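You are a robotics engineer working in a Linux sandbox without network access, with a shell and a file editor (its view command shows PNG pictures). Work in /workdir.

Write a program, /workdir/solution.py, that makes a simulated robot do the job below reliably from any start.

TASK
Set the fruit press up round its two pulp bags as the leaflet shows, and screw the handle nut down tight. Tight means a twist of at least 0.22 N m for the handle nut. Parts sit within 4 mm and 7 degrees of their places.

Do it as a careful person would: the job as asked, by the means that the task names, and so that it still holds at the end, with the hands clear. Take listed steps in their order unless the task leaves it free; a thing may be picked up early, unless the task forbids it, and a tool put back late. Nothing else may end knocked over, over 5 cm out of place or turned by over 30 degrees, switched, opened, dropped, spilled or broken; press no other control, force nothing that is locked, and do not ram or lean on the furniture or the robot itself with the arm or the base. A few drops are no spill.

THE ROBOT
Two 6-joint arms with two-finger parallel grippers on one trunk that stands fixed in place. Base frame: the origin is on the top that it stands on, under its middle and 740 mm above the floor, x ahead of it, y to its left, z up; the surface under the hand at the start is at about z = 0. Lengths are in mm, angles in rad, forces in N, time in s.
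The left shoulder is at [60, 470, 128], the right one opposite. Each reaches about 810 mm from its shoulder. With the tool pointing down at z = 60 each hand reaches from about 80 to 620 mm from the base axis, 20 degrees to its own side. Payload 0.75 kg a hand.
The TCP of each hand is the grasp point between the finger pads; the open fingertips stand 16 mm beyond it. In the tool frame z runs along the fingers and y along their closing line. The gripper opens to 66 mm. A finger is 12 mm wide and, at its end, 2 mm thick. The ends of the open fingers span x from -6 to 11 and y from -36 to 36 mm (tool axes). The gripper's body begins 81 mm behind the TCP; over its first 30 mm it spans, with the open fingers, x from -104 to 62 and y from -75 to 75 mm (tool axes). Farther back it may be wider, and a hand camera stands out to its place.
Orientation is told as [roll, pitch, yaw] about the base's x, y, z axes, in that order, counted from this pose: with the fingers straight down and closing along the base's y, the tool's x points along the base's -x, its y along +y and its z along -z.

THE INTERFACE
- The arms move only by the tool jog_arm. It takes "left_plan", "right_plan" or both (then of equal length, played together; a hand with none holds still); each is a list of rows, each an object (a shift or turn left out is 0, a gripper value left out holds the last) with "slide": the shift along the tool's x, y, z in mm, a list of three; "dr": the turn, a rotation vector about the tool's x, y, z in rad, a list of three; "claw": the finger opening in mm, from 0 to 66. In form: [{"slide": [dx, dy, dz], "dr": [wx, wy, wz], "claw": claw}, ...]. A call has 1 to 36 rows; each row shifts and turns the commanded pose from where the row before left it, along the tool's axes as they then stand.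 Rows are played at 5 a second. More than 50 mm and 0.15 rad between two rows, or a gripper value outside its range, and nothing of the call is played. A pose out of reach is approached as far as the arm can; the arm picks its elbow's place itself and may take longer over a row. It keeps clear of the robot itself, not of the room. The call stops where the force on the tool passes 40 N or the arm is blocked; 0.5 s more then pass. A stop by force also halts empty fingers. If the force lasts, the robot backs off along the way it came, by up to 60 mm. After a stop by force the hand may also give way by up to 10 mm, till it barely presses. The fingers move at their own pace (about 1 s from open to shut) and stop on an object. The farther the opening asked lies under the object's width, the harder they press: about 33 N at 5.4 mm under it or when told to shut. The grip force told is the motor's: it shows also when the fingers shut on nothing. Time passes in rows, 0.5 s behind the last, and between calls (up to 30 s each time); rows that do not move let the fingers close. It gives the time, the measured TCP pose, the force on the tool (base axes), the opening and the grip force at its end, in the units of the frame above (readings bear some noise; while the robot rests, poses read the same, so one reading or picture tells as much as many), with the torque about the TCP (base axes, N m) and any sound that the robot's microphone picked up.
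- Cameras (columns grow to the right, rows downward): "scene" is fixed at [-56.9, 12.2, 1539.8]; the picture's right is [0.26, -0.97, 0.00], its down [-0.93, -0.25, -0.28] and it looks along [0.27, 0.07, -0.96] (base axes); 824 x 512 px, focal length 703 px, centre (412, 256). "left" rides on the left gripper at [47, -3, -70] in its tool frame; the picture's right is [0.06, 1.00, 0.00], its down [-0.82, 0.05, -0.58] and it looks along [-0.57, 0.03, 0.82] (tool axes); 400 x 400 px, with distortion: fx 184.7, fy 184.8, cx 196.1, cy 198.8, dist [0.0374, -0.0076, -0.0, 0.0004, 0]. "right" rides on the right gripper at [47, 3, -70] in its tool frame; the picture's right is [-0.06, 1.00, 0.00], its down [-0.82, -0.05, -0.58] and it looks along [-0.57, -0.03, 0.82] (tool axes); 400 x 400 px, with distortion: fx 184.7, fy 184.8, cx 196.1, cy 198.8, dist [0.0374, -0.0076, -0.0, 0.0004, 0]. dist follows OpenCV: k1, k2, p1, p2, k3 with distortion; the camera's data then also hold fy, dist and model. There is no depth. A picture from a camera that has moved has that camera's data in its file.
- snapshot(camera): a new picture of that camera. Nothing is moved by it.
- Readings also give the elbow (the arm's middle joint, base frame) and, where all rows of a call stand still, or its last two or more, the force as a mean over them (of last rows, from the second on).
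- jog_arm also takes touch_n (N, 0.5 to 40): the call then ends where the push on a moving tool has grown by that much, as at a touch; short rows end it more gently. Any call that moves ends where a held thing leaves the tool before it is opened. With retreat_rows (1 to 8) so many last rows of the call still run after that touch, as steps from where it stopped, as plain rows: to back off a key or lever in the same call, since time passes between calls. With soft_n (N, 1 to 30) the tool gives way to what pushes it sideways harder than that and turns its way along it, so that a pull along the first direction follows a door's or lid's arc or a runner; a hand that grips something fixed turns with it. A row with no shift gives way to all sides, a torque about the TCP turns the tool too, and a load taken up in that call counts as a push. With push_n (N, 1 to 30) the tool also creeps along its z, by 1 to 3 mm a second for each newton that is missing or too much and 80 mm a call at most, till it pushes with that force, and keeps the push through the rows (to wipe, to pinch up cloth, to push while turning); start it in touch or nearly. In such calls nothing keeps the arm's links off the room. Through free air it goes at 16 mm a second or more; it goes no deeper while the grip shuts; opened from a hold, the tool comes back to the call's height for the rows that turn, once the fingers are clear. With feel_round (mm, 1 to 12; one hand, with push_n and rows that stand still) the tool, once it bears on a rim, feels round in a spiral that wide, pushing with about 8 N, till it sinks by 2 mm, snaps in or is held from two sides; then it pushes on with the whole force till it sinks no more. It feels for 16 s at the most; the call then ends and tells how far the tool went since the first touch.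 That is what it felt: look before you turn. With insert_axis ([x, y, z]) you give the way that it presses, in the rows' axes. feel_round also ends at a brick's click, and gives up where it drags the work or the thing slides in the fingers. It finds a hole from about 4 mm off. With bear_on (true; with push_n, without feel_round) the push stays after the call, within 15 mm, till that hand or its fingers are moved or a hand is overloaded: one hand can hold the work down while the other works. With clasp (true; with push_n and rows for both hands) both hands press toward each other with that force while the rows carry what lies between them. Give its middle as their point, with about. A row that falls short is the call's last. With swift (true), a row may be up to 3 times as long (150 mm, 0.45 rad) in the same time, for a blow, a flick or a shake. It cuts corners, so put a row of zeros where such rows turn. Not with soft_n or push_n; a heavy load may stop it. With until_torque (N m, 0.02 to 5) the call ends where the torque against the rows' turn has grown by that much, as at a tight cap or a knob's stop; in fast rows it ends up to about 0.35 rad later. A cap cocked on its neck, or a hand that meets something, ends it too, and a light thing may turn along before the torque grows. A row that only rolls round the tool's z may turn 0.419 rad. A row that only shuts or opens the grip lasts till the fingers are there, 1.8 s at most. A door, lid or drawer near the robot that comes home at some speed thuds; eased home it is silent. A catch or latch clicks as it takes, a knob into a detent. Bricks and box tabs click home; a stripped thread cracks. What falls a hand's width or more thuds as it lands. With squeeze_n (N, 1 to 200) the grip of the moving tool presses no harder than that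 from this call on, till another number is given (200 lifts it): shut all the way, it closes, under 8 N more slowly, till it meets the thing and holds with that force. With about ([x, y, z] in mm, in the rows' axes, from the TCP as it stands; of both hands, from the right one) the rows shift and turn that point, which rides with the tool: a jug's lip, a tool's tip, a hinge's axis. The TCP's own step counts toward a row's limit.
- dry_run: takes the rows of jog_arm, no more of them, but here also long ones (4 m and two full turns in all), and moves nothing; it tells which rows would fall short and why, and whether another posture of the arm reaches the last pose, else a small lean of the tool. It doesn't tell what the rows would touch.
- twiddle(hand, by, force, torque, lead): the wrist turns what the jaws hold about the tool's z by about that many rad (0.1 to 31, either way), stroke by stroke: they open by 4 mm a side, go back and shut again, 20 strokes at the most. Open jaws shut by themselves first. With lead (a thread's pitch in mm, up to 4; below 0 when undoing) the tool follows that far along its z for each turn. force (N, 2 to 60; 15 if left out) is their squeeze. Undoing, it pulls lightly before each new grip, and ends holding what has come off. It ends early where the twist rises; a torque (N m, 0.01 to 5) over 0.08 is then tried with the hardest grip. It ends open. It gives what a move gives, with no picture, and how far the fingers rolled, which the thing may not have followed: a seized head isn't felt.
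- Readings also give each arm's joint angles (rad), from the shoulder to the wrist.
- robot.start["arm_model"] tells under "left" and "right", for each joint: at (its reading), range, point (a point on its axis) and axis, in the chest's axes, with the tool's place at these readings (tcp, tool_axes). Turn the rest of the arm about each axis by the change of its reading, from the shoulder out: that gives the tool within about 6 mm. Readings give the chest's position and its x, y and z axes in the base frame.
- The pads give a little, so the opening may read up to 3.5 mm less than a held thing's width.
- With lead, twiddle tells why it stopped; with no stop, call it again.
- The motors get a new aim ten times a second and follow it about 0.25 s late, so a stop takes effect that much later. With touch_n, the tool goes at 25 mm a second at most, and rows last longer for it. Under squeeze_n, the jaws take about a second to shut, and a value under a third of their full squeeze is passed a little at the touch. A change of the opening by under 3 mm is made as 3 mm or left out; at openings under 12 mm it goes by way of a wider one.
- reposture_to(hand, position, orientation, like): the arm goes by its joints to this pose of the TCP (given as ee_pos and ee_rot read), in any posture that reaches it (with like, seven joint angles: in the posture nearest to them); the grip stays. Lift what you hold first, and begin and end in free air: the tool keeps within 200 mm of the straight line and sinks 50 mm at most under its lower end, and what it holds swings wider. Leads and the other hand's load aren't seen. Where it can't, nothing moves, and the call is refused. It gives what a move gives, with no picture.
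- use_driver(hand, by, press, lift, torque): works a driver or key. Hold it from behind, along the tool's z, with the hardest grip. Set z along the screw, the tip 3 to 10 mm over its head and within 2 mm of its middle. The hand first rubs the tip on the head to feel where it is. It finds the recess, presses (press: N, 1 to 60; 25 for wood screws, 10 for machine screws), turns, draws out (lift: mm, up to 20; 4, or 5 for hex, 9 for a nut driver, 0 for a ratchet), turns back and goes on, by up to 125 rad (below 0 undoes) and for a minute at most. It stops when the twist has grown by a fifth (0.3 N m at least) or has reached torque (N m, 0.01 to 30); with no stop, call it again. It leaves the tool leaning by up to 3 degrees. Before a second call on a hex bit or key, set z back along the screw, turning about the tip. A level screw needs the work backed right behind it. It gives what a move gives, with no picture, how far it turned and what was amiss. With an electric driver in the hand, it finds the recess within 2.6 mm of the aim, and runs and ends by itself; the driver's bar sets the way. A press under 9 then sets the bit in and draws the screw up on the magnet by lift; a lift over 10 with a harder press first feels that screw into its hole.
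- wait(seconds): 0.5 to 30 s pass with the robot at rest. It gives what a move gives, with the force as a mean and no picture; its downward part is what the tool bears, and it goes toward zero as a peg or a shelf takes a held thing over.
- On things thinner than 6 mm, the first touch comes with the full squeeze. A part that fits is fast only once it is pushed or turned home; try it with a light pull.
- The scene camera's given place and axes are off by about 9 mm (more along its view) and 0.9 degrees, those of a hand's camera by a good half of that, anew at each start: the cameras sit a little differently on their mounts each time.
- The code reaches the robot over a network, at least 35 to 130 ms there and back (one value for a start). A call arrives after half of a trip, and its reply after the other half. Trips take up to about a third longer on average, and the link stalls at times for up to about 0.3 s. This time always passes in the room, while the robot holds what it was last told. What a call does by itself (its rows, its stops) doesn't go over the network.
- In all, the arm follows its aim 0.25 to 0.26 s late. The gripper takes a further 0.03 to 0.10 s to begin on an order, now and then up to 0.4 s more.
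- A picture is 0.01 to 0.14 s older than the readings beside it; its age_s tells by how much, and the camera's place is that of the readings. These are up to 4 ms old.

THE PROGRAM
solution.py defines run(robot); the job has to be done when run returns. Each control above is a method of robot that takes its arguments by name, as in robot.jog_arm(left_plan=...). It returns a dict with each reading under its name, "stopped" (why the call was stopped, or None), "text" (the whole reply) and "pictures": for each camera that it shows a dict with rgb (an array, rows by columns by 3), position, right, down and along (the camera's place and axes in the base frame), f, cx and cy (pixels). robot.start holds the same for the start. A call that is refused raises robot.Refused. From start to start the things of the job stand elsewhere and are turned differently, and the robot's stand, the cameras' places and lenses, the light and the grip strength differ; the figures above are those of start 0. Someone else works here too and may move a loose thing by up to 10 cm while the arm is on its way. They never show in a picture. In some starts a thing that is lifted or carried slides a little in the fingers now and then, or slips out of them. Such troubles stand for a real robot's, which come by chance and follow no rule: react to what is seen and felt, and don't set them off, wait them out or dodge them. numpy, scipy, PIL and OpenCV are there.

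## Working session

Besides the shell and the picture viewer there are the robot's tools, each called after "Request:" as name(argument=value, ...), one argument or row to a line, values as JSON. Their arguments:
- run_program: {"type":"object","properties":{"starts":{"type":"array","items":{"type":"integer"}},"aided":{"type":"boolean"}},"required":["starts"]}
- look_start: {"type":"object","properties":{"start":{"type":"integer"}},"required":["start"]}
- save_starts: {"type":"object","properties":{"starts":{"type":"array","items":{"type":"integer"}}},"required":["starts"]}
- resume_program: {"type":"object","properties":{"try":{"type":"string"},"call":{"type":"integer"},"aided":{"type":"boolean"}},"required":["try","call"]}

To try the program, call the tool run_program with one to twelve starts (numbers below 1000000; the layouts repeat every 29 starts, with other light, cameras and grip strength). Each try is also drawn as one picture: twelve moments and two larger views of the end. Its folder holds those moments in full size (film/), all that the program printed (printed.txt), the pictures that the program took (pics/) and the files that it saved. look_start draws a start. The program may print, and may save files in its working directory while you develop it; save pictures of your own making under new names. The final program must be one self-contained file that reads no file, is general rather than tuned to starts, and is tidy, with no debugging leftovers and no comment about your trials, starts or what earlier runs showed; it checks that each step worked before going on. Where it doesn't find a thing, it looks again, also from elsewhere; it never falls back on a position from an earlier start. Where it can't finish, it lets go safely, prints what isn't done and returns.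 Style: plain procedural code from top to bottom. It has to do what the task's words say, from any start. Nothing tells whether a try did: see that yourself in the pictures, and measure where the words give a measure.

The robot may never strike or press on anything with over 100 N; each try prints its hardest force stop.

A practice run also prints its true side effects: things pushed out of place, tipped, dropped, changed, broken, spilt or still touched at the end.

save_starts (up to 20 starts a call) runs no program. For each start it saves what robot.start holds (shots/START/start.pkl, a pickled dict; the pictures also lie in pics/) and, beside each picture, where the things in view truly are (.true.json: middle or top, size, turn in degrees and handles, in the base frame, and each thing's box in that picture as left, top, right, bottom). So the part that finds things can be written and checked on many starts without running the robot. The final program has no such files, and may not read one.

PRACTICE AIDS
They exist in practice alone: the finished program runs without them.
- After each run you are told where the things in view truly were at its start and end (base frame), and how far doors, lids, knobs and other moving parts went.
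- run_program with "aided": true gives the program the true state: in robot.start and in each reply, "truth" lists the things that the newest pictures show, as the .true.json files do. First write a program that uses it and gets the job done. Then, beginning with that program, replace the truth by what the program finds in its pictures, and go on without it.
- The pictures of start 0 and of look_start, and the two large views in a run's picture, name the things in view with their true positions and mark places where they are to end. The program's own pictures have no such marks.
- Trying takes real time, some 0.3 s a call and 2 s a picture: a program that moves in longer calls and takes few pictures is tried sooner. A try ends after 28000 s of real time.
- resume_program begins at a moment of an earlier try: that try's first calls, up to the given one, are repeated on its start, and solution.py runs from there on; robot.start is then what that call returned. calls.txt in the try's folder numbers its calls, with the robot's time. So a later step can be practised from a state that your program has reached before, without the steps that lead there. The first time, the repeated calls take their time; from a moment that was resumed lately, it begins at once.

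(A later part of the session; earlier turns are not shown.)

```bash
cd /workdir && cat src/60_room.py src/70_motion.py
```

```text
# ---------------------------------------------------------------- keeping clear

BACK_WALL, SIDE_WALLS, FAR = 795.0, 800.0, 60.0
PARKED = np.array([0.1, -0.8, 1.9, 0, 1.6, 0])
JOINT_LEVERS = np.array([500, 450, 350, 140, 200, 110.0])


def box_balls(sides, cell):
    """Balls (x, y, z, radius) that fill a box."""
    counts = [max(1, round((high - low) / cell)) for low, high in sides]
    centres = corners(*[np.linspace(*side, 2 * n + 1)[1::2] for side, n in zip(sides, counts)])
    return np.c_[centres, np.full(len(centres), 0.5 * norm(np.ptp(sides, axis=1) / counts))]


def finger_balls():
    balls = []
    for z in (14.5, 11.5, 8, 3.5, -2, -9, -17, -27, -39, -53, -68):
        low, high, inner, outer = finger_section(z)
        radius = (outer - inner) / 2 + 0.6
        balls += [(x, (inner + outer) / 2, z, radius)
                  for x in np.linspace(low + 0.8 * radius, high - 0.8 * radius, 3)]
    return np.array(balls)


FINGER = finger_balls()
BODY = np.vstack([box_balls(sides, 26) for sides in HAND_BOXES])
HAND = np.vstack([FINGER, FINGER * (1, -1, 1, 1), BODY])
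HAND_SPREAD = np.outer(np.repeat([0.5, -0.5, 0], [len(FINGER), len(FINGER), len(BODY)]), (0, 1, 0))
FORE_BALLS = np.array([(x, 0, 0, 42) for x in range(0, 331, 30)], float)
UPPER_BALLS = np.array([(max(0, z - 240), 0, z, 52) for z in range(180, 301, 40)], float)
RADII = np.r_[HAND[:, 3], FORE_BALLS[:, 3], UPPER_BALLS[:, 3]]


def hand_centres(opening):
    return HAND[:, :3] + np.multiply.outer(opening, HAND_SPREAD)


def ball_centres(arm, joints, opening):
    upper, fore, _, tool = links(arm, joints)
    return np.concatenate([apply(tool, hand_centres(opening)), apply(fore, FORE_BALLS[:, :3]),
                           apply(upper, UPPER_BALLS[:, :3])], -2)


def arm_skin(arm, joints, opening):
    """Points all over the arm in one posture or several."""
    directions = unit(np.delete(corners(*[(-1, 0, 1)] * 3), 13, 0))
    centres = ball_centres(arm, joints, opening)
    return (centres[..., None, :] + RADII[:, None, None] * directions).reshape(-1, 3)


def fixtures():
    """Points all over the arms' pedestals and the camera post between them."""
    solids = [lathe([(55, 0), (55, 50), (30, 60), (30, 700)])]
    solids += [lathe([(108, 0), (108, 30), (68, 35), (68, 135)], centre=(60, y)) for y in (470, -470)]
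    return np.vstack([skin_points(vertices[faces], 6) for vertices, faces in solids])


def other_arm(w, arm):
    return w.arms[arm is w.arms[0]]


def make_room(w, without=(), extra=()):
    """All that stands on the table, but for some things, and with some more points."""
    points = [apply(thing.pose, thing.shape.skin) for thing in w.things
              if not thing.held and not any(thing is item for item in without)]
    return cKDTree(np.vstack([w.fixtures, *points, *extra]), 32, False, balanced_tree=False)


def room_round(w, arm):
    """The room as this arm finds it, with the other arm in it."""
    other = other_arm(w, arm)
    extra = [arm_skin(other, other.joints, other.opening)]
    if other.load:
        extra.append(apply(other.load.pose, other.load.shape.skin))
    return make_room(w, extra=extra)


def ball_gaps(room, centres, radii, far):
    """How far each ball is from the room, the table and the walls, up to far."""
    gaps = np.empty(centres.shape[:-1])
    for group in (radii < 13, (radii >= 13) & (radii < 35), radii >= 35):
        if group.any():
            gaps[..., group] = room.query(centres[..., group, :], eps=0.03,
                                          distance_upper_bound=far + radii[group].max())[0]
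    planes = np.minimum(BACK_WALL - centres[..., X], SIDE_WALLS - abs(centres[..., Y]))
    return np.minimum(np.minimum(gaps, np.minimum(planes, centres[..., Z] + 2.5)) - radii, far)


def clearance(room, arm, joints, opening, load=None, far=FAR):
    """The least gap between the arm, with a load given by points in its tool's frame, and all else."""
    centres = ball_centres(arm, joints, opening)
    gaps = ball_gaps(room, centres, RADII, far).min(-1)
    bulky = np.flatnonzero((HAND[:, 3] > 10) & (HAND[:, Z] > -130))[::2]
    points, radii = centres[..., bulky, :], RADII[bulky]
    if load is not None:
        carried, size = apply(tool_pose(arm, joints), load), np.full(len(load), 3.0)
        gaps = np.minimum(gaps, ball_gaps(room, carried, size, far).min(-1))
        points, radii = np.concatenate([points, carried[..., ::4, :]], -2), np.r_[radii, size[::4]]
    limbs = np.r_[len(HAND):len(HAND) + 9:2, len(RADII) - len(UPPER_BALLS):len(RADII)]
    own = norm(points[..., None, :] - centres[..., None, limbs, :], axis=-1)
    return np.minimum(gaps, 2 * (own - radii[:, None] - RADII[limbs] + 8).min((-1, -2)))


def load_points(arm):
    if not arm.load:
        return None
    skin = arm.load.shape.skin
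    cells = np.round(skin / 13).astype(int) @ [1 << 24, 1 << 12, 1]
    return apply(arm.grip, skin[np.unique(cells, return_index=True)[1]])


def burden(arm, joints, kind):
    """A price for carrying such a thing far from the shoulder; infinite where that would stall."""
    torque = shoulder_load(arm, joints, MASSES.get(kind, 0))
    return np.where(torque < 12.4, 4 * np.clip(torque - 11.2, 0, None) ** 2, np.inf)


def way_points(arm, goal, extra):
    """Postures above the straight way to the goal, and extra ones scattered round it."""
    direct = np.linspace(arm.joints, goal, 5)
    tools = tool_pose(arm, direct)
    inward = unit((arm.stand - tools)[:, :2, 3]).T
    lifted = [reach(arm, shift(*(back * inward), up) @ tools)
              for up in (60, 130, 210) for back in (0, 90, 190)]
    drawn = [reach(arm, tools[[0, -1]] @ shift(z=-back)) for back in (40, 100)]
    folded = [direct + share * (PARKED - direct) * (0, 1, 1, 0, 0.5, 0) for share in (0.2, 0.5, 1)]
    nodes = np.vstack(lifted + drawn + folded)
    nodes = nodes[~np.isnan(nodes[:, 0])]
    random = np.random.default_rng(extra)
    scattered = random.choice(np.vstack([nodes, direct, direct]), extra) + random.normal(
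        size=(extra, 6)) * random.uniform(10, 70, (extra, 1)) / JOINT_LEVERS
    return np.vstack([nodes, np.clip(scattered, JOINT_LOW, JOINT_HIGH)])


def find_route(w, arm, goal):
    """A way to the goal that keeps high and wide of all things, as joint angles and gaps, or None."""
    room, load = room_round(w, arm), load_points(arm)
    ends = np.array([arm.joints, goal])
    end_gaps = clearance(room, arm, ends, arm.opening, load)

    def toll(joints):
        gaps = clearance(room, arm, joints, arm.opening, load)
        away = norm((joints[:, None] - ends) * JOINT_LEVERS, axis=-1)
        needed = np.minimum((end_gaps - 2 + 0.12 * away).min(1), 14)
        points = HAND[:1, :3] if load is None else load
        height = apply(tool_pose(arm, joints), points)[..., Z].min(-1)
        cost = 1 + 8 * (1 - gaps / FAR) ** 3 + np.clip(170 - height, 0, None) / 25
        if arm.load:
            cost += np.minimum(burden(arm, joints, arm.load.kind), 20)
        return np.where(gaps > needed, cost, np.inf), gaps

    for extra in (0, 60, 200):
        nodes = np.vstack([ends, way_points(arm, goal, extra)])
        tolls = toll(nodes)[0]
        lengths = norm((nodes[:, None] - nodes) * JOINT_LEVERS, axis=-1) + 1e-3
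        costs, legs = lengths * (tolls[:, None] + tolls) / 2 + 40, {}
        best, route = np.inf, None
        while len(legs) < (150 if route is None else 25):
            total, previous = dijkstra(costs, indices=1, return_predecessors=True)
            if best <= 1.1 * total[0]:
                break
            stops = [0]
            while stops[-1] != 1:
                stops.append(previous[stops[-1]])
            chain = list(zip(stops, stops[1:]))
            for a, b in set(chain) - set(legs):
                joints = np.linspace(nodes[a], nodes[b], int(lengths[a, b] / 18) + 2)[1:]
                cost, gaps = toll(joints)
                legs[a, b] = np.c_[joints, gaps]
                costs[a, b] = costs[b, a] = lengths[a, b] * cost.mean() + 40
            if sum(costs[leg] for leg in chain) < best:
                best, route = sum(costs[leg] for leg in chain), np.vstack([legs[leg] for leg in chain])
        if route is not None:
            return route[:, :6], route[:, 6]
    return None


# ---------------------------------------------------------------- moving the arms

# Per joint, in rad: the lag from friction, and what each mm of the hand's lever adds to it and to the sag.
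FRICTION_LAG = np.array([2.8, -1.8, 2.5, 2.5, 3, 2]) / 1e3
FRICTION_GROWTH = np.array([0, 3.1, 1.5, 0, 0, 0]) / 1e5
SAG_GROWTH = np.array([0, 3.7, 3, 0, 0, 0]) / 1e5
TURN_LEVER = 333.0


def tool_reading(reply, arm):
    pose = shift(*reply[arm.name + "_ee_pos"])
    pose[:3, :3] = Rotation.from_euler("xyz", reply[arm.name + "_ee_rot"]).as_matrix()
    return pose @ FINGERS_DOWN


def set_joints(arm, joints):
    arm.joints, arm.tool = joints, tool_pose(arm, joints)
    if arm.load:
        arm.load.pose = arm.tool @ arm.grip


def take_readings(w, reply):
    for arm in w.arms:
        set_joints(arm, solve_joints(arm.told, tool_reading(reply, arm)))
        arm.opening = float(reply[arm.name + "_grip_width"])
        arm.force = np.array(reply[arm.name + "_ft_force"])
        arm.torque = np.array(reply[arm.name + "_ft_torque"])


def jog(w, arm, rows, **options):
    """Plays the rows. Raises if the load is lost or the arm is stopped; a torque stop is returned."""
    for first in range(0, len(rows), 36):
        reply = w.robot.jog_arm(**{arm.name + "_plan": rows[first:first + 36]}, **options)
        take_readings(w, reply)
        stop = reply["stopped"]
        if stop:
            arm.lead = np.array([0, 1, 1, 0, 0, 0.0])
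        if arm.load and (arm.opening < arm.held_width / 2 or "left the tool" in str(stop)):
            lost, arm.load = arm.load, None
            w.things = [thing for thing in w.things if thing is not lost]
            raise RuntimeError(f"a {lost.kind} slipped out of the {arm.name} hand")
        if stop and "until_torque" not in options:
            raise RuntimeError(f"the {arm.name} arm was {stop.split(';')[0]}")
        if stop:
            return stop
    return None


def set_fingers(w, arm, opening, **options):
    jog(w, arm, [{"claw": float(opening)}], **options)


def straight(start, end, spacing=8):
    """Poses along the straight way from one pose to another, without the first."""
    step = pose_step(inv(start) @ end)
    count = int(max(norm(step[:3]), TURN_LEVER * norm(step[3:])) / spacing) + 1
    return np.array([start @ step_pose(step * (k + 1) / count) for k in range(count)])


def aims_for(arm, joints):
    """Tool poses that lead the soft arm through these postures against its weight and friction."""
    upper, fore, _, tool = links(arm.told, joints)
    levers = np.zeros_like(joints)
    for k, link in ((1, upper), (2, fore)):
        levers[:, k] = norm((tool @ shift(z=-110) - link)[:, :2, 3], axis=1)
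    bands = np.maximum(FRICTION_LAG + FRICTION_GROWTH * levers, 0.002)
    leads = [arm.lead]
    for change in np.diff(joints, axis=0):
        leads.append(np.clip(leads[-1] + change / 0.002, -1, 1))
    arm.lead = leads[-1]
    return tool_pose(arm.told, joints + bands * leads - SAG_GROWTH * levers)


def drive(w, arm, path, pace, opening=None, **options):
    """Runs the arm through these joint angles at so many mm a row."""
    path = np.vstack([arm.joints, path])
    tools = tool_pose(arm.told, path)
    steps = np.array([pose_step(step) for step in inv(tools[:-1]) @ tools[1:]])
    lengths = np.max([norm(steps[:, :3], axis=1), TURN_LEVER * norm(steps[:, 3:], axis=1),
                      230 * abs(np.diff(path, axis=0)).max(1)], 0) + 1e-6
    along = np.r_[0, np.cumsum(lengths)]
    fine = np.linspace(0, along[-1], 200)
    speed = np.interp(fine, along[1:], np.broadcast_to(pace, lengths.shape))
    speed[[0, -1]] = np.minimum(speed[[0, -1]], 2)
    speed = np.sqrt((speed ** 2 + 24 * abs(fine[:, None] - fine)).min(1))
    clock = np.r_[0, np.cumsum(np.diff(fine) * 2 / (speed[1:] + speed[:-1]))]
    marks = np.interp(np.linspace(0, clock[-1], int(clock[-1]) + 2), clock, fine)
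    joints = np.stack([np.interp(marks, along, angles) for angles in path.T], 1)
    aims = aims_for(arm, joints)
    aims = np.vstack([aims[:1]] + [straight(*pair, 49.5) for pair in zip(aims, aims[1:])])
    rows = [{"slide": step[:3].tolist(), "dr": step[3:].tolist()}
            for step in map(pose_step, inv(aims[:-1]) @ aims[1:])]
    if opening is not None:
        rows[-min(len(rows), 6)]["claw"] = float(opening)
    return jog(w, arm, rows, **options)


def glide(w, arm, tool, pace=10, opening=None):
    drive(w, arm, solve_joints(arm, straight(arm.tool, tool)), pace, opening)


def misfit(tool, goal, points):
    """How far the worst of these points of the tool is from its goal; the height counts less."""
    return norm((apply(tool, points) - apply(goal, points)) * (1, 1, 0.45), axis=1).max()


def settle(w, arm, tool, tolerance, points=corners([4], [-25, 25], [16])):
    """Corrects the soft arm until the given points of the tool are within the tolerance."""
    for attempt in range(8):
        error = misfit(arm.tool, tool, points)
        if error < tolerance * (1 + attempt / 8):
            return
        glide(w, arm, arm.tool @ step_pose(pose_step(inv(arm.tool) @ tool) * (1 - 0.6 / (1 + error))), 6)


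def go(w, arm, goal, opening=None):
    """Takes the arm to the goal if there is a clear way, and tells whether there was."""
    if norm((goal - arm.joints) * JOINT_LEVERS) < (40 if goal is PARKED else 2):
        if opening and abs(opening - arm.opening) > 1:
            set_fingers(w, arm, opening)
        return True
    route = find_route(w, arm, goal)
    if route is None:
        return False
    path, gaps = route
    drive(w, arm, path, np.clip(0.9 * gaps, 8, 38), opening)
    if norm((arm.tool - tool_pose(arm, goal))[:3, 3]) > 22:
        set_joints(arm, goal)
        drive(w, arm, path[:-8:-1], 12)
        raise RuntimeError(f"the {arm.name} arm met something on its way")
    return True


def travel(w, arm, goal, opening=None):
    """Takes the arm to the goal, parking the other arm if it bars all ways."""
    if not go(w, arm, goal, opening):
        if not (go(w, other_arm(w, arm), PARKED) and go(w, arm, goal, opening)):
            raise RuntimeError(f"the {arm.name} arm finds no clear way")


def look(w, arm):
    picture = w.robot.snapshot(camera=arm.name)["pictures"][arm.name]
    view = make_view(w, arm, picture)
    set_joints(arm, view.joints)
    return view
```

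```bash
cd /workdir && cat src/80_plan.py src/85_survey.py
```

```text
# ---------------------------------------------------------------- planning

PAD_CENTRE = np.array([4, 0, 9.0])
GAPE, STANDOFF, LIFT = 11.0, 70.0, 38.0
OVER_TABLE = np.array([45, 12])
ROUND = range(0, 360, 30)

# Grips for each stance of a thing: the pads' x and y, the lowest z of the fingertips, the tool's
# azimuths, the width between the pads and a price for being second best.
GRIPS = {
    "floor": [(0, 34, 7.5, [-90], 17, 0), (0, -34, 7.5, [90], 17, 0),
              (78, 0, 10, [90, -90], 5, 3), (-78, 0, 10, [90, -90], 5, 3)],
    "bag": [(0.2 - y * y / 400, y, 73, [90, -90], 41 - y * y / 200, abs(y) / 20)
            for y in (-19, 0, 19)],
    "stave": [(-1.9, 0, 96, [90, -90], 9.2, 0), (-2.5, 0, 92, [0, 180], 42, 0.5),
              (-2.1, -12, 96, [90], 9, 3), (-2.1, 12, 96, [-90], 9, 3)],
    "hoop": [(0, y, 2, [90, -90], 11, 0) for y in (-85, 85)],
    "board": [(-5.5, y, 19, ROUND, 9.8, 0) for y in (-26, 26)],
    "block": [(x, 0, 15, [0, 180], 24, 0) for x in (-22, 0, 22)]
             + [(-28, 0, 22, [0], 24, 4), (28, 0, 22, [180], 24, 4)],
    "plate": [(0, y, 5, [90, -90], 40, abs(y) / 60) for y in (-28, -15, 0, 15, 28)],
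    "washer": [(0, 0, 2, ROUND, 41, 0)],
    "nut": [(0, 0, 14, [-25, 0, 25, 155, 180, 205], 35, 0)]}
FALLEN_GRIPS = {"stave": [[(x, 0, 1, [0, 180], 42, 1)] for x in (-24, 24)]}

# In the leaflet's order. For each kind: its offset from the spindle and height over the tray, the
# turns about the spindle that give its places, and the stations on the way there, each as the
# distance outward from the place and the height above it.
STEPS = {kind: Record(offset=offset, turns=turns, stations=stations)
         for kind, offset, turns, stations in (
    ("floor", (0, 0, 1.2), [0], [(0, 216), (0, 11)]),
    ("bag", (31.5, 0, 7), [0, 180], [(30, 39), (0, 20)]),
    ("stave", (66.5, 0, 7.2), range(0, 360, 45), [(28, 33), (0, 21)]),
    ("hoop", (0, 0, 101.6), [0], [(0, 118), (0, 30)]),
    ("board", (29.5, 0, 99.3), [0, 180], [(22, 46), (0, 32)]),
    ("block", (0, 26, 115), [0, 180], [(18, 42), (0, 28)]),
    ("plate", (0, 0, 149.1), [0], [(0, 70), (0, 59)]),
    ("washer", (0, 0, 171), [0], [(0, 48), (0, 37)]),
    ("nut", (0, 0, 194.6), [0], [(0, 26), (0, 14)]))}


def make_grips(kind, shape):
    """All ways to hold a thing: tool poses in its frame, with widths, prices and stances."""
    poses, facts = [], []
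    tables = [GRIPS[kind]] + FALLEN_GRIPS.get(kind, [])
    for number, (stance, table) in enumerate(zip(stances(kind, shape), tables)):
        for x, y, lowest, azimuths, width, price in table:
            for azimuth, tilt, roll in corners(azimuths, range(0, 81, 10), (0, 180)) * DEG:
                tool = leaning(azimuth, tilt, roll)
                pad, tips = apply(tool, PAD_CENTRE)[0], apply(tool, corners((-1, 9), [0], [16]))
                poses.append(inv(stance) @ shift(x - pad[X], y - pad[Y], lowest - tips[:, Z].min()) @ tool)
                facts.append((width, price + (tilt / (50 * DEG)) ** 2, number))
    poses, (widths, prices, numbers) = np.array(poses), np.transpose(facts)
    gaps = cKDTree(shape.skin).query(apply(poses, hand_centres(widths + GAPE)),
                                     distance_upper_bound=40)[0] - HAND[:, 3]
    free = gaps.min(1) > 1
    return Record(poses=poses[free], widths=widths[free], prices=prices[free], stances=numbers[free])


def stance_of(thing):
    """The number of the stance that is most like the way the thing rests."""
    return (stances(thing.kind, thing.shape)[:, Z, :3] @ thing.pose[Z, :3]).argmax()


def free_places(w, kind):
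    """The places still open to this kind; each is a list of poses that look alike."""
    step, alike = STEPS[kind], np.arange(0, 360, max(KINDS[kind].period, 60)) * DEG
    if kind == "nut":
        alike = np.arange(0, 360, 30) * DEG
    places = [w.tray @ turn(Z, angle * DEG) @ shift(*step.offset) @ turn(Z, alike)
              for angle in step.turns]
    taken = [thing.pose[:3, 3] for thing in of_kind(w, kind) if thing.placed]
    return [place for place in places if all(norm(place[0, :3, 3] - spot) > 15 for spot in taken)]


def stations_to(w, kind, seat):
    """Where a thing pauses on its way to a seat in the press."""
    outward = unit((seat - w.tray)[:2, 3])
    return np.array([shift(*(out * outward), up) @ seat for out, up in STEPS[kind].stations])


def strain(joints):
    """A price for postures near the ends of the joints' ranges; infinite beyond them."""
    slack = np.minimum(joints - JOINT_LOW, JOINT_HIGH - joints)
    return np.nan_to_num((3 * np.clip(1 - slack / 0.3, 0, 1) ** 2).sum(-1), nan=np.inf)


def rate(room, arm, tools, openings, kind):
    """A price for each row of tool poses that a hand with such a thing is to pass through."""
    joints = reach(arm, tools)
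    prices = (strain(joints) + burden(arm, joints, kind)).max(1)
    prices[~(abs(np.diff(joints, axis=1)).max((1, 2)) < 1.2)] = np.inf
    gaps = np.full(len(tools), FAR)
    for k in range(tools.shape[1]):
        alive = np.isfinite(prices)
        if alive.any():
            gaps[alive] = np.minimum(gaps[alive], clearance(
                room, arm, joints[alive, k], openings[alive], far=14))
            prices[gaps < 0.5] = np.inf
    return prices + 6 * np.clip(1 - gaps / 14, 0, 1) ** 3


def pick_tools(pose, grips):
    """For each grip, the tool's way: looking, nearing, gripping and lifting."""
    tools = pose @ grips
    return np.stack([tools @ shift(z=-STANDOFF), tools @ shift(z=-25), tools,
                     shift(z=LIFT) @ tools], -3)


def put_tools(stations, seat, grips):
    """For each grip, the tool's way: through the stations, to the seat and back from it."""
    poses = [stations[0], (stations[0] + stations[-1]) / 2, stations[-1], seat]
    return np.stack([pose @ grips for pose in poses]
                    + [seat @ grips @ shift(z=-back) for back in (20, 55)], -3)


def pick_prices(w, thing):
    """The price of picking the thing up, for each arm and grip."""
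    room, grips = make_room(w, [thing]), w.grips[thing.kind]
    tools = pick_tools(thing.pose, grips.poses)
    tools[grips.stances != stance_of(thing)] = np.nan
    return np.array([rate(room, arm, tools, grips.widths + GAPE, thing.kind) for arm in w.arms])


def put_prices(w, room, kind, place):
    """The price of putting a thing in this place, for each of its seats, each arm and each grip."""
    grips = w.grips[kind]
    return np.array([[rate(room, arm, put_tools(stations_to(w, kind, seat), seat, grips.poses),
                           grips.widths + GAPE, kind) for arm in w.arms] for seat in place])


def cheapest(prices, count=1):
    """The indices of the lowest finite prices."""
    order = np.argsort(prices, axis=None)[:count]
    return [np.unravel_index(k, prices.shape) for k in order if np.isfinite(prices.flat[k])]


def make_move(w, thing, arm, grip, seat, final):
    grips = w.grips[thing.kind]
    stations = stations_to(w, thing.kind, seat) if final else shift(z=OVER_TABLE) @ seat
    return Record(thing=thing, arm=w.arms[arm], grip=grips.poses[grip], width=grips.widths[grip],
                  opening=grips.widths[grip] + GAPE, seat=seat, stations=stations, final=final,
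                  stance=int(grips.stances[grip]))


def free_spots(shape, stance, room):
    """Poses in which a thing could rest on the open table, and a price for each."""
    spots = corners(np.arange(130, 650, 25), np.arange(-400, 401, 25), [15])
    reach_out = norm(apply(stance, shape.skin)[:, :2], axis=1).max()
    gaps = np.min([room.query(spots + (0, 0, up), distance_upper_bound=250)[0]
                   for up in (0, 50, 100)], 0) - reach_out
    spots, gaps = spots[gaps > 18], gaps[gaps > 18]
    poses = shift(*spots.T[:2])[:, None] @ turn(Z, np.arange(0, 360, 20) * DEG) @ stance
    return poses.reshape(-1, 4, 4), np.repeat(3 * np.clip(1 - gaps / 80, 0, 1) ** 2, poses.shape[1])


def from_above(grips, stance):
    """No price for the grips that come from above in this stance, and an infinite one for others."""
    return np.where((stance @ grips.poses)[:, Z, Z] < -0.15, 0, np.inf)


def plan_regrip(w, thing, firsts, seconds, number=0):
    """A move to a spot on the table from which the thing can be taken with a better grip.

    firsts and seconds hold the prices, by arm and grip, of taking it now and of using that grip
    later; the number is that of its stance on the spot.
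    """
    room, grips = make_room(w, [thing]), w.grips[thing.kind]
    stance = stances(thing.kind, thing.shape)[number]
    spots, crowding = free_spots(thing.shape, stance, room)
    firsts = firsts + from_above(grips, stance)
    seconds = np.where(grips.stances == number, seconds, np.inf)
    legs = []
    for prices in (firsts, seconds):
        options = cheapest(prices, 10)
        totals = [prices[arm, grip] + strain(reach(w.arms[arm], spots @ grips.poses[grip]))
                  + strain(reach(w.arms[arm], spots @ grips.poses[grip] @ shift(z=-STANDOFF)))
                  for arm, grip in options]
        legs.append((options, np.reshape(totals, (len(options), len(spots)))))
    hope = crowding + sum(totals.min(0, initial=np.inf) for _, totals in legs)
    hope += np.random.default_rng(0).uniform(0, 1, len(hope))
    best, move = np.inf, None
    for (spot,) in cheapest(hope, 120):
        price, choices = crowding[spot], []
        for (options, totals), prices in zip(legs, (firsts, seconds)):
            arm, grip = options[totals[:, spot].argmin()]
            price += prices[arm, grip] + rate(room, w.arms[arm], pick_tools(
                spots[spot], grips.poses[[grip]]), grips.widths[[grip]] + GAPE, thing.kind)[0]
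            choices.append((arm, grip))
        if price < best:
            best, move = price, make_move(w, thing, *choices[0], spots[spot], False)
    return move


def plan_turn(w, thing):
    """A grip at a slant, whose closing turns a thing that no hand can take as it stands."""
    room, grips, skin = make_room(w, [thing]), w.grips[thing.kind], thing.shape.skin[::2]
    pivots = shift(*apply(grips.poses, PAD_CENTRE)[:, 0].T)
    best, move = np.inf, None
    for slant in (8, -8, 16, -16, 24, -24, 32, -32, 40, -40, 48, -48):
        tools = pivots @ turn(Z, slant * DEG) @ inv(pivots) @ grips.poses
        x, y, z = np.moveaxis(apply(inv(tools), skin), -1, 0)
        low, high = finger_section(z)[:2]
        between = (z < 16) & (x > low) & (x < high)
        left, right = y.min(1, where=between, initial=99), y.max(1, where=between, initial=-99)
        tools = tools @ shift(y=(left + right) / 2)
        turned = thing.pose @ tools @ inv(grips.poses)
        crowded = room.query(apply(turned, skin[::8]), distance_upper_bound=9)[0].min(1) < 5
        barred = np.where(crowded | (abs(right - left) > WIDE_OPEN - 7), np.inf, abs(slant) / 6)
        openings = np.minimum(abs(right - left) + GAPE, WIDE_OPEN)
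        prices = barred + grips.prices + [
            rate(room, arm, pick_tools(thing.pose, tools), openings, thing.kind) for arm in w.arms]
        for arm, grip in cheapest(prices):
            if prices[arm, grip] < best:
                best, move = prices[arm, grip], make_move(w, thing, arm, grip, turned[grip], False)
                move.grip, move.opening, move.stations = tools[grip], openings[grip], None
    return move


def plan_move(w, kind):
    """The next move for this kind: straight into the press if it can be, else to a new grip."""
    things = [thing for thing in of_kind(w, kind) if not thing.placed]
    places, prices = free_places(w, kind), w.grips[kind].prices
    picks = [pick_prices(w, thing) + prices for thing in things]
    room = make_room(w, [thing for thing in things if kind != "stave"])
    puts = [put_prices(w, room, kind, place) for place in places]
    direct = np.array([[(pick + put).min() for put in puts] for pick in picks])
    indirect = np.array([[pick.min() + (put + prices).min() + 5 + 10 * thing.regrips for put in puts]
                         for thing, pick in zip(things, picks)])
    pairs = list(zip(*linear_sum_assignment(np.minimum(np.minimum(direct, indirect), 100))))
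    moves = []
    for i, j in pairs:
        if direct[i, j] <= indirect[i, j]:
            for seat, arm, grip in cheapest(picks[i] + puts[j]):
                move = make_move(w, things[i], arm, grip, places[j][seat], True)
                moves.append((direct[i, j] - move.width / 10, move))
    if moves:
        return min(moves, key=lambda item: item[0])[1]
    for i, j in sorted(pairs, key=lambda pair: indirect[pair]):
        move = plan_regrip(w, things[i], picks[i], puts[j].min(0) + prices)
        if not move and stance_of(things[i]):
            raising = np.where(w.grips[kind].poses[:, Z, Z] < -0.6, [prices, prices], np.inf)
            move = plan_regrip(w, things[i], picks[i], raising, stance_of(things[i]))
        if move:
            return move
    for thing in sorted(things, key=lambda thing: thing.regrips):
        move = plan_turn(w, thing)
        if move:
            return move
    raise RuntimeError(f"no way to bring a {kind} to its place")


def with_things(w, things):
    return Record(**{**vars(w), "things": things})


def plan_fetch(w, kind):
    """A move that fetches a later part which the growing press would put out of reach, or None."""
    for thing in loose_things(w):
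        if kind not in ("bag", "stave") or thing.kind in ("bag", "stave") or thing.regrips > 1:
            continue
        earlier = list(STEPS)[:list(STEPS).index(thing.kind)]
        coming = [make_thing(w, part, place[0]) for part in earlier for place in free_places(w, part)]
        staying = [item for item in w.things if item.placed or item.kind not in earlier]
        later = pick_prices(with_things(w, staying + coming), thing).min()
        if later < 12:
            continue
        prices, now = w.grips[thing.kind].prices, pick_prices(w, thing)
        move = None
        if now.min() < later - 4:
            move = plan_regrip(with_things(w, w.things + coming), thing, now + prices, [prices, prices])
        elif np.isinf(later):
            move = plan_turn(w, thing)
        if move:
            return move
    return None


def holder_postures(move):
    """The postures that the working arm passes through as it picks the thing up and puts it down."""
    tools = pick_tools(move.thing.pose, move.grip)
    if move.stations is not None:
        tools = np.vstack([tools, put_tools(move.stations, move.seat, move.grip)])
    return solve_joints(move.arm, tools)


def cameras_on(arm, target, distances, tilts):
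    """Postures from which the arm's camera has the target in its picture, above the fingers."""
    azimuth, tilt, roll, distance = np.array([(a * DEG, t * DEG, r * DEG, d) for a in range(0, 360, 20)
                                              for t in tilts for r in (0, 90, 180, 270)
                                              for d in distances]).T
    joints = reach(arm, shift(*target) @ leaning(azimuth, tilt, roll)
                   @ shift(*(np.outer((0.26, 0, -0.97), distance) - arm.mount[:3, 3:])))
    return joints[strain(joints) < 2.5]


def visible_share(w, arms, points, scene):
    """How many of the points the first arm's camera would see, with the arms standing so."""
    view = Record(arm=arms[0], lens=arms[0].lens,
                  pose=tool_pose(arms[0], arms[0].joints) @ arms[0].mount)
    view.near = robot_depth(Record(arms=arms), view, (400, 400))
    points = apply(inv(view.pose), points)
    return (in_sight(view, points)[1] & ~hidden(view, points, scene)).mean()


def posed(arm, joints, opening):
    return Record(**{**vars(arm), "joints": joints, "opening": opening})


def plan_view(w, arm, other, room, scene, points, taken, lowest=0):
    """A posture from which the arm's camera sees the points well, and not from the places taken."""
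    target = points.mean(0)
    joints = np.vstack([arm.joints, cameras_on(arm, target, (170, 220, 280, 350), (25, 42, 58, 72))])
    tools = tool_pose(arm, joints)
    rays = target - (tools @ arm.mount)[:, :3, 3]
    sameness = sum(np.abs(unit(rays) @ unit(target - place)) ** (2 * len(taken)) for place in taken)
    gaps = clearance(room, arm, joints, WIDE_OPEN, far=45)
    open_air = (gaps > 20) & (tools[:, Z, 3] > lowest) & (tools[:, X, 3] > 70)
    prices = (strain(joints) + norm(rays, axis=1) / 90 + 2.5 * sameness
              + np.where(open_air, (45 - gaps) / 20, np.inf)
              + np.sqrt(norm((joints - arm.joints) * JOINT_LEVERS, axis=1) / 700))
    best, choice = np.inf, None
    for (k,) in cheapest(prices, 60):
        if prices[k] < best:
            share = visible_share(w, [posed(arm, joints[k], WIDE_OPEN), other], points, scene)
            if prices[k] + 7 * (1 - share) < best and share > 0.1:
                best, choice = prices[k] + 7 * (1 - share), joints[k]
    return choice


def plan_watch(w, move):
    """A posture from which the free hand's camera sees the thing arrive, from another side."""
    skin = move.thing.shape.skin[::len(move.thing.shape.skin) // 60]
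    postures = holder_postures(move)
    holder = posed(move.arm, postures[-4], move.width)
    room = make_room(w, extra=[arm_skin(holder, postures, move.opening), *apply(move.stations, skin)])
    return plan_view(w, other_arm(w, move.arm), holder, room,
                     [thing for thing in w.things if thing is not move.thing],
                     apply(move.stations[[0, -1, -1]], skin).reshape(-1, 3),
                     [(tool_pose(holder, holder.joints) @ holder.mount)[:3, 3]])


# ---------------------------------------------------------------- getting to know the table

# Tool poses of the left arm for the survey: x, y, z, azimuth, tilt, roll; the right one mirrors them.
SURVEY = [(250, 250, 340, -45, 40, 150), (470, 220, 340, -60, 45, 130), (620, 300, 340, -40, 55, 180),
          (600, 410, 340, 0, 50, 160), (430, 410, 340, 20, 25, 110), (240, 130, 340, -90, 45, 90),
          (300, 410, 340, -30, 0, 0), (330, 200, 330, -70, 55, 0), (330, 400, 340, -100, 40, -60),
          (250, 330, 340, -20, 20, -100), (400, 330, 340, 0, 45, -140)]


def make_world(robot):
    w = Record(robot=robot, things=[], arms=[], fixtures=fixtures(), tray=None, move=None,
               shapes={kind: entry.make() for kind, entry in KINDS.items()})
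    w.grips = {kind: make_grips(kind, w.shapes[kind]) for kind in GRIPS}
    for name, sense in (("left", -1), ("right", 1)):
        picture, stand = robot.start["pictures"][name], shift(60, -470.0 * sense, 128)
        arm = Record(name=name, sense=sense, stand=stand, offsets=np.zeros(6), errors=np.zeros(18),
                     lead=np.zeros(6), load=None, white=np.array([128, 120, 108.0]))
        arm.lens = Record(fx=picture["f"], fy=picture["fy"], cx=picture["cx"], cy=picture["cy"],
                          k1=picture["dist"][0], k2=picture["dist"][1])
        arm.told = Record(sense=sense, stand=stand, offsets=np.zeros(6),
                          mount=inv(tool_reading(robot.start, arm)) @ camera_pose(picture))
        arm.mount = mount_from_fingers(arm, picture["rgb"], robot.start[name + "_grip_width"])
        w.arms.append(arm)
    take_readings(w, robot.start)
    return w


def swing(w, arm, goal):
    """Moves the joints straight to the goal; for use high above the table."""
    drive(w, arm, np.linspace(arm.joints, goal, 30)[1:], 44)
    return True


def rise_from_start(w):
    for arm in w.arms:
        outward = unit((arm.tool - arm.stand)[:3, 3] * (1, 1, 0))
        lean = step_pose(np.r_[0, 0, 0, np.cross(outward, (0, 0, 25 * DEG)) @ arm.tool[:3, :3]])
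        glide(w, arm, shift(z=max(0, 335 - arm.tool[Z, 3])) @ arm.tool @ lean, 25)
    swing(w, w.arms[1], PARKED)


def survey(w, move, swerve=0):
    """Pictures of the whole table from both hands."""
    views = []
    for arm in w.arms:
        move(w, other_arm(w, arm), PARKED)
        room, side = room_round(w, arm), -arm.sense
        for x, y, z, azimuth, tilt, roll in SURVEY:
            tool = shift(x, side * y, z) @ leaning(*np.array([
                side * (azimuth + swerve), tilt, side * roll]) * DEG)
            goal = np.clip(solve_joints(arm, tool), JOINT_LOW + 0.06, JOINT_HIGH - 0.06)
            if (move is swing or clearance(room, arm, goal, arm.opening) > 20) and move(w, arm, goal):
                views.append(look(w, arm))
    return views


def look_round(w, points, lowest, scene):
    """Pictures of these points from several sides, by the hands that can come near them."""
    views, target = [], points.mean(0)
    for arm in sorted(w.arms, key=lambda arm: -norm(arm.stand[:3, 3] - target)):
        other = other_arm(w, arm)
        travel(w, other, PARKED, WIDE_OPEN)
        for _ in range(3 if norm(arm.stand[:3, 3] - target) > 600 else 4):
            vantage = plan_view(w, arm, other, room_round(w, arm), scene, points,
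                                [view.pose[:3, 3] for view in views], lowest)
            if vantage is not None and go(w, arm, vantage, WIDE_OPEN):
                views.append(look(w, arm))
    return views


def look_closely(w, thing):
    """Makes sure which way round a thing rests."""
    points = apply(thing.pose, thing.shape.skin[::len(thing.shape.skin) // 60])
    views = look_round(w, points, 60, [item for item in w.things if item is not thing])
    refit(w, views, thing, look_alikes(w, thing.kind, thing.pose))


def find_again(w, spot):
    """Looks round a spot, and then over the whole table, until no thing is missing."""
    known = list(w.things)
    if spot is not None:
        points = np.vstack([circle(radius, 25, 12, spot[:2]) for radius in (30, 70, 110)])
        area = [(at - 190, at + 190) for at in spot[:2]]
        update_map(w, look_round(w, points, 165, w.things), area)
    for swerve in (20, -20, 0):
        if missing(w):
            update_map(w, survey(w, go, swerve), WHOLE_TABLE)
    for thing in loose_things(w):
        if not upright(thing.pose) and not any(thing is item for item in known):
            look_closely(w, thing)
```

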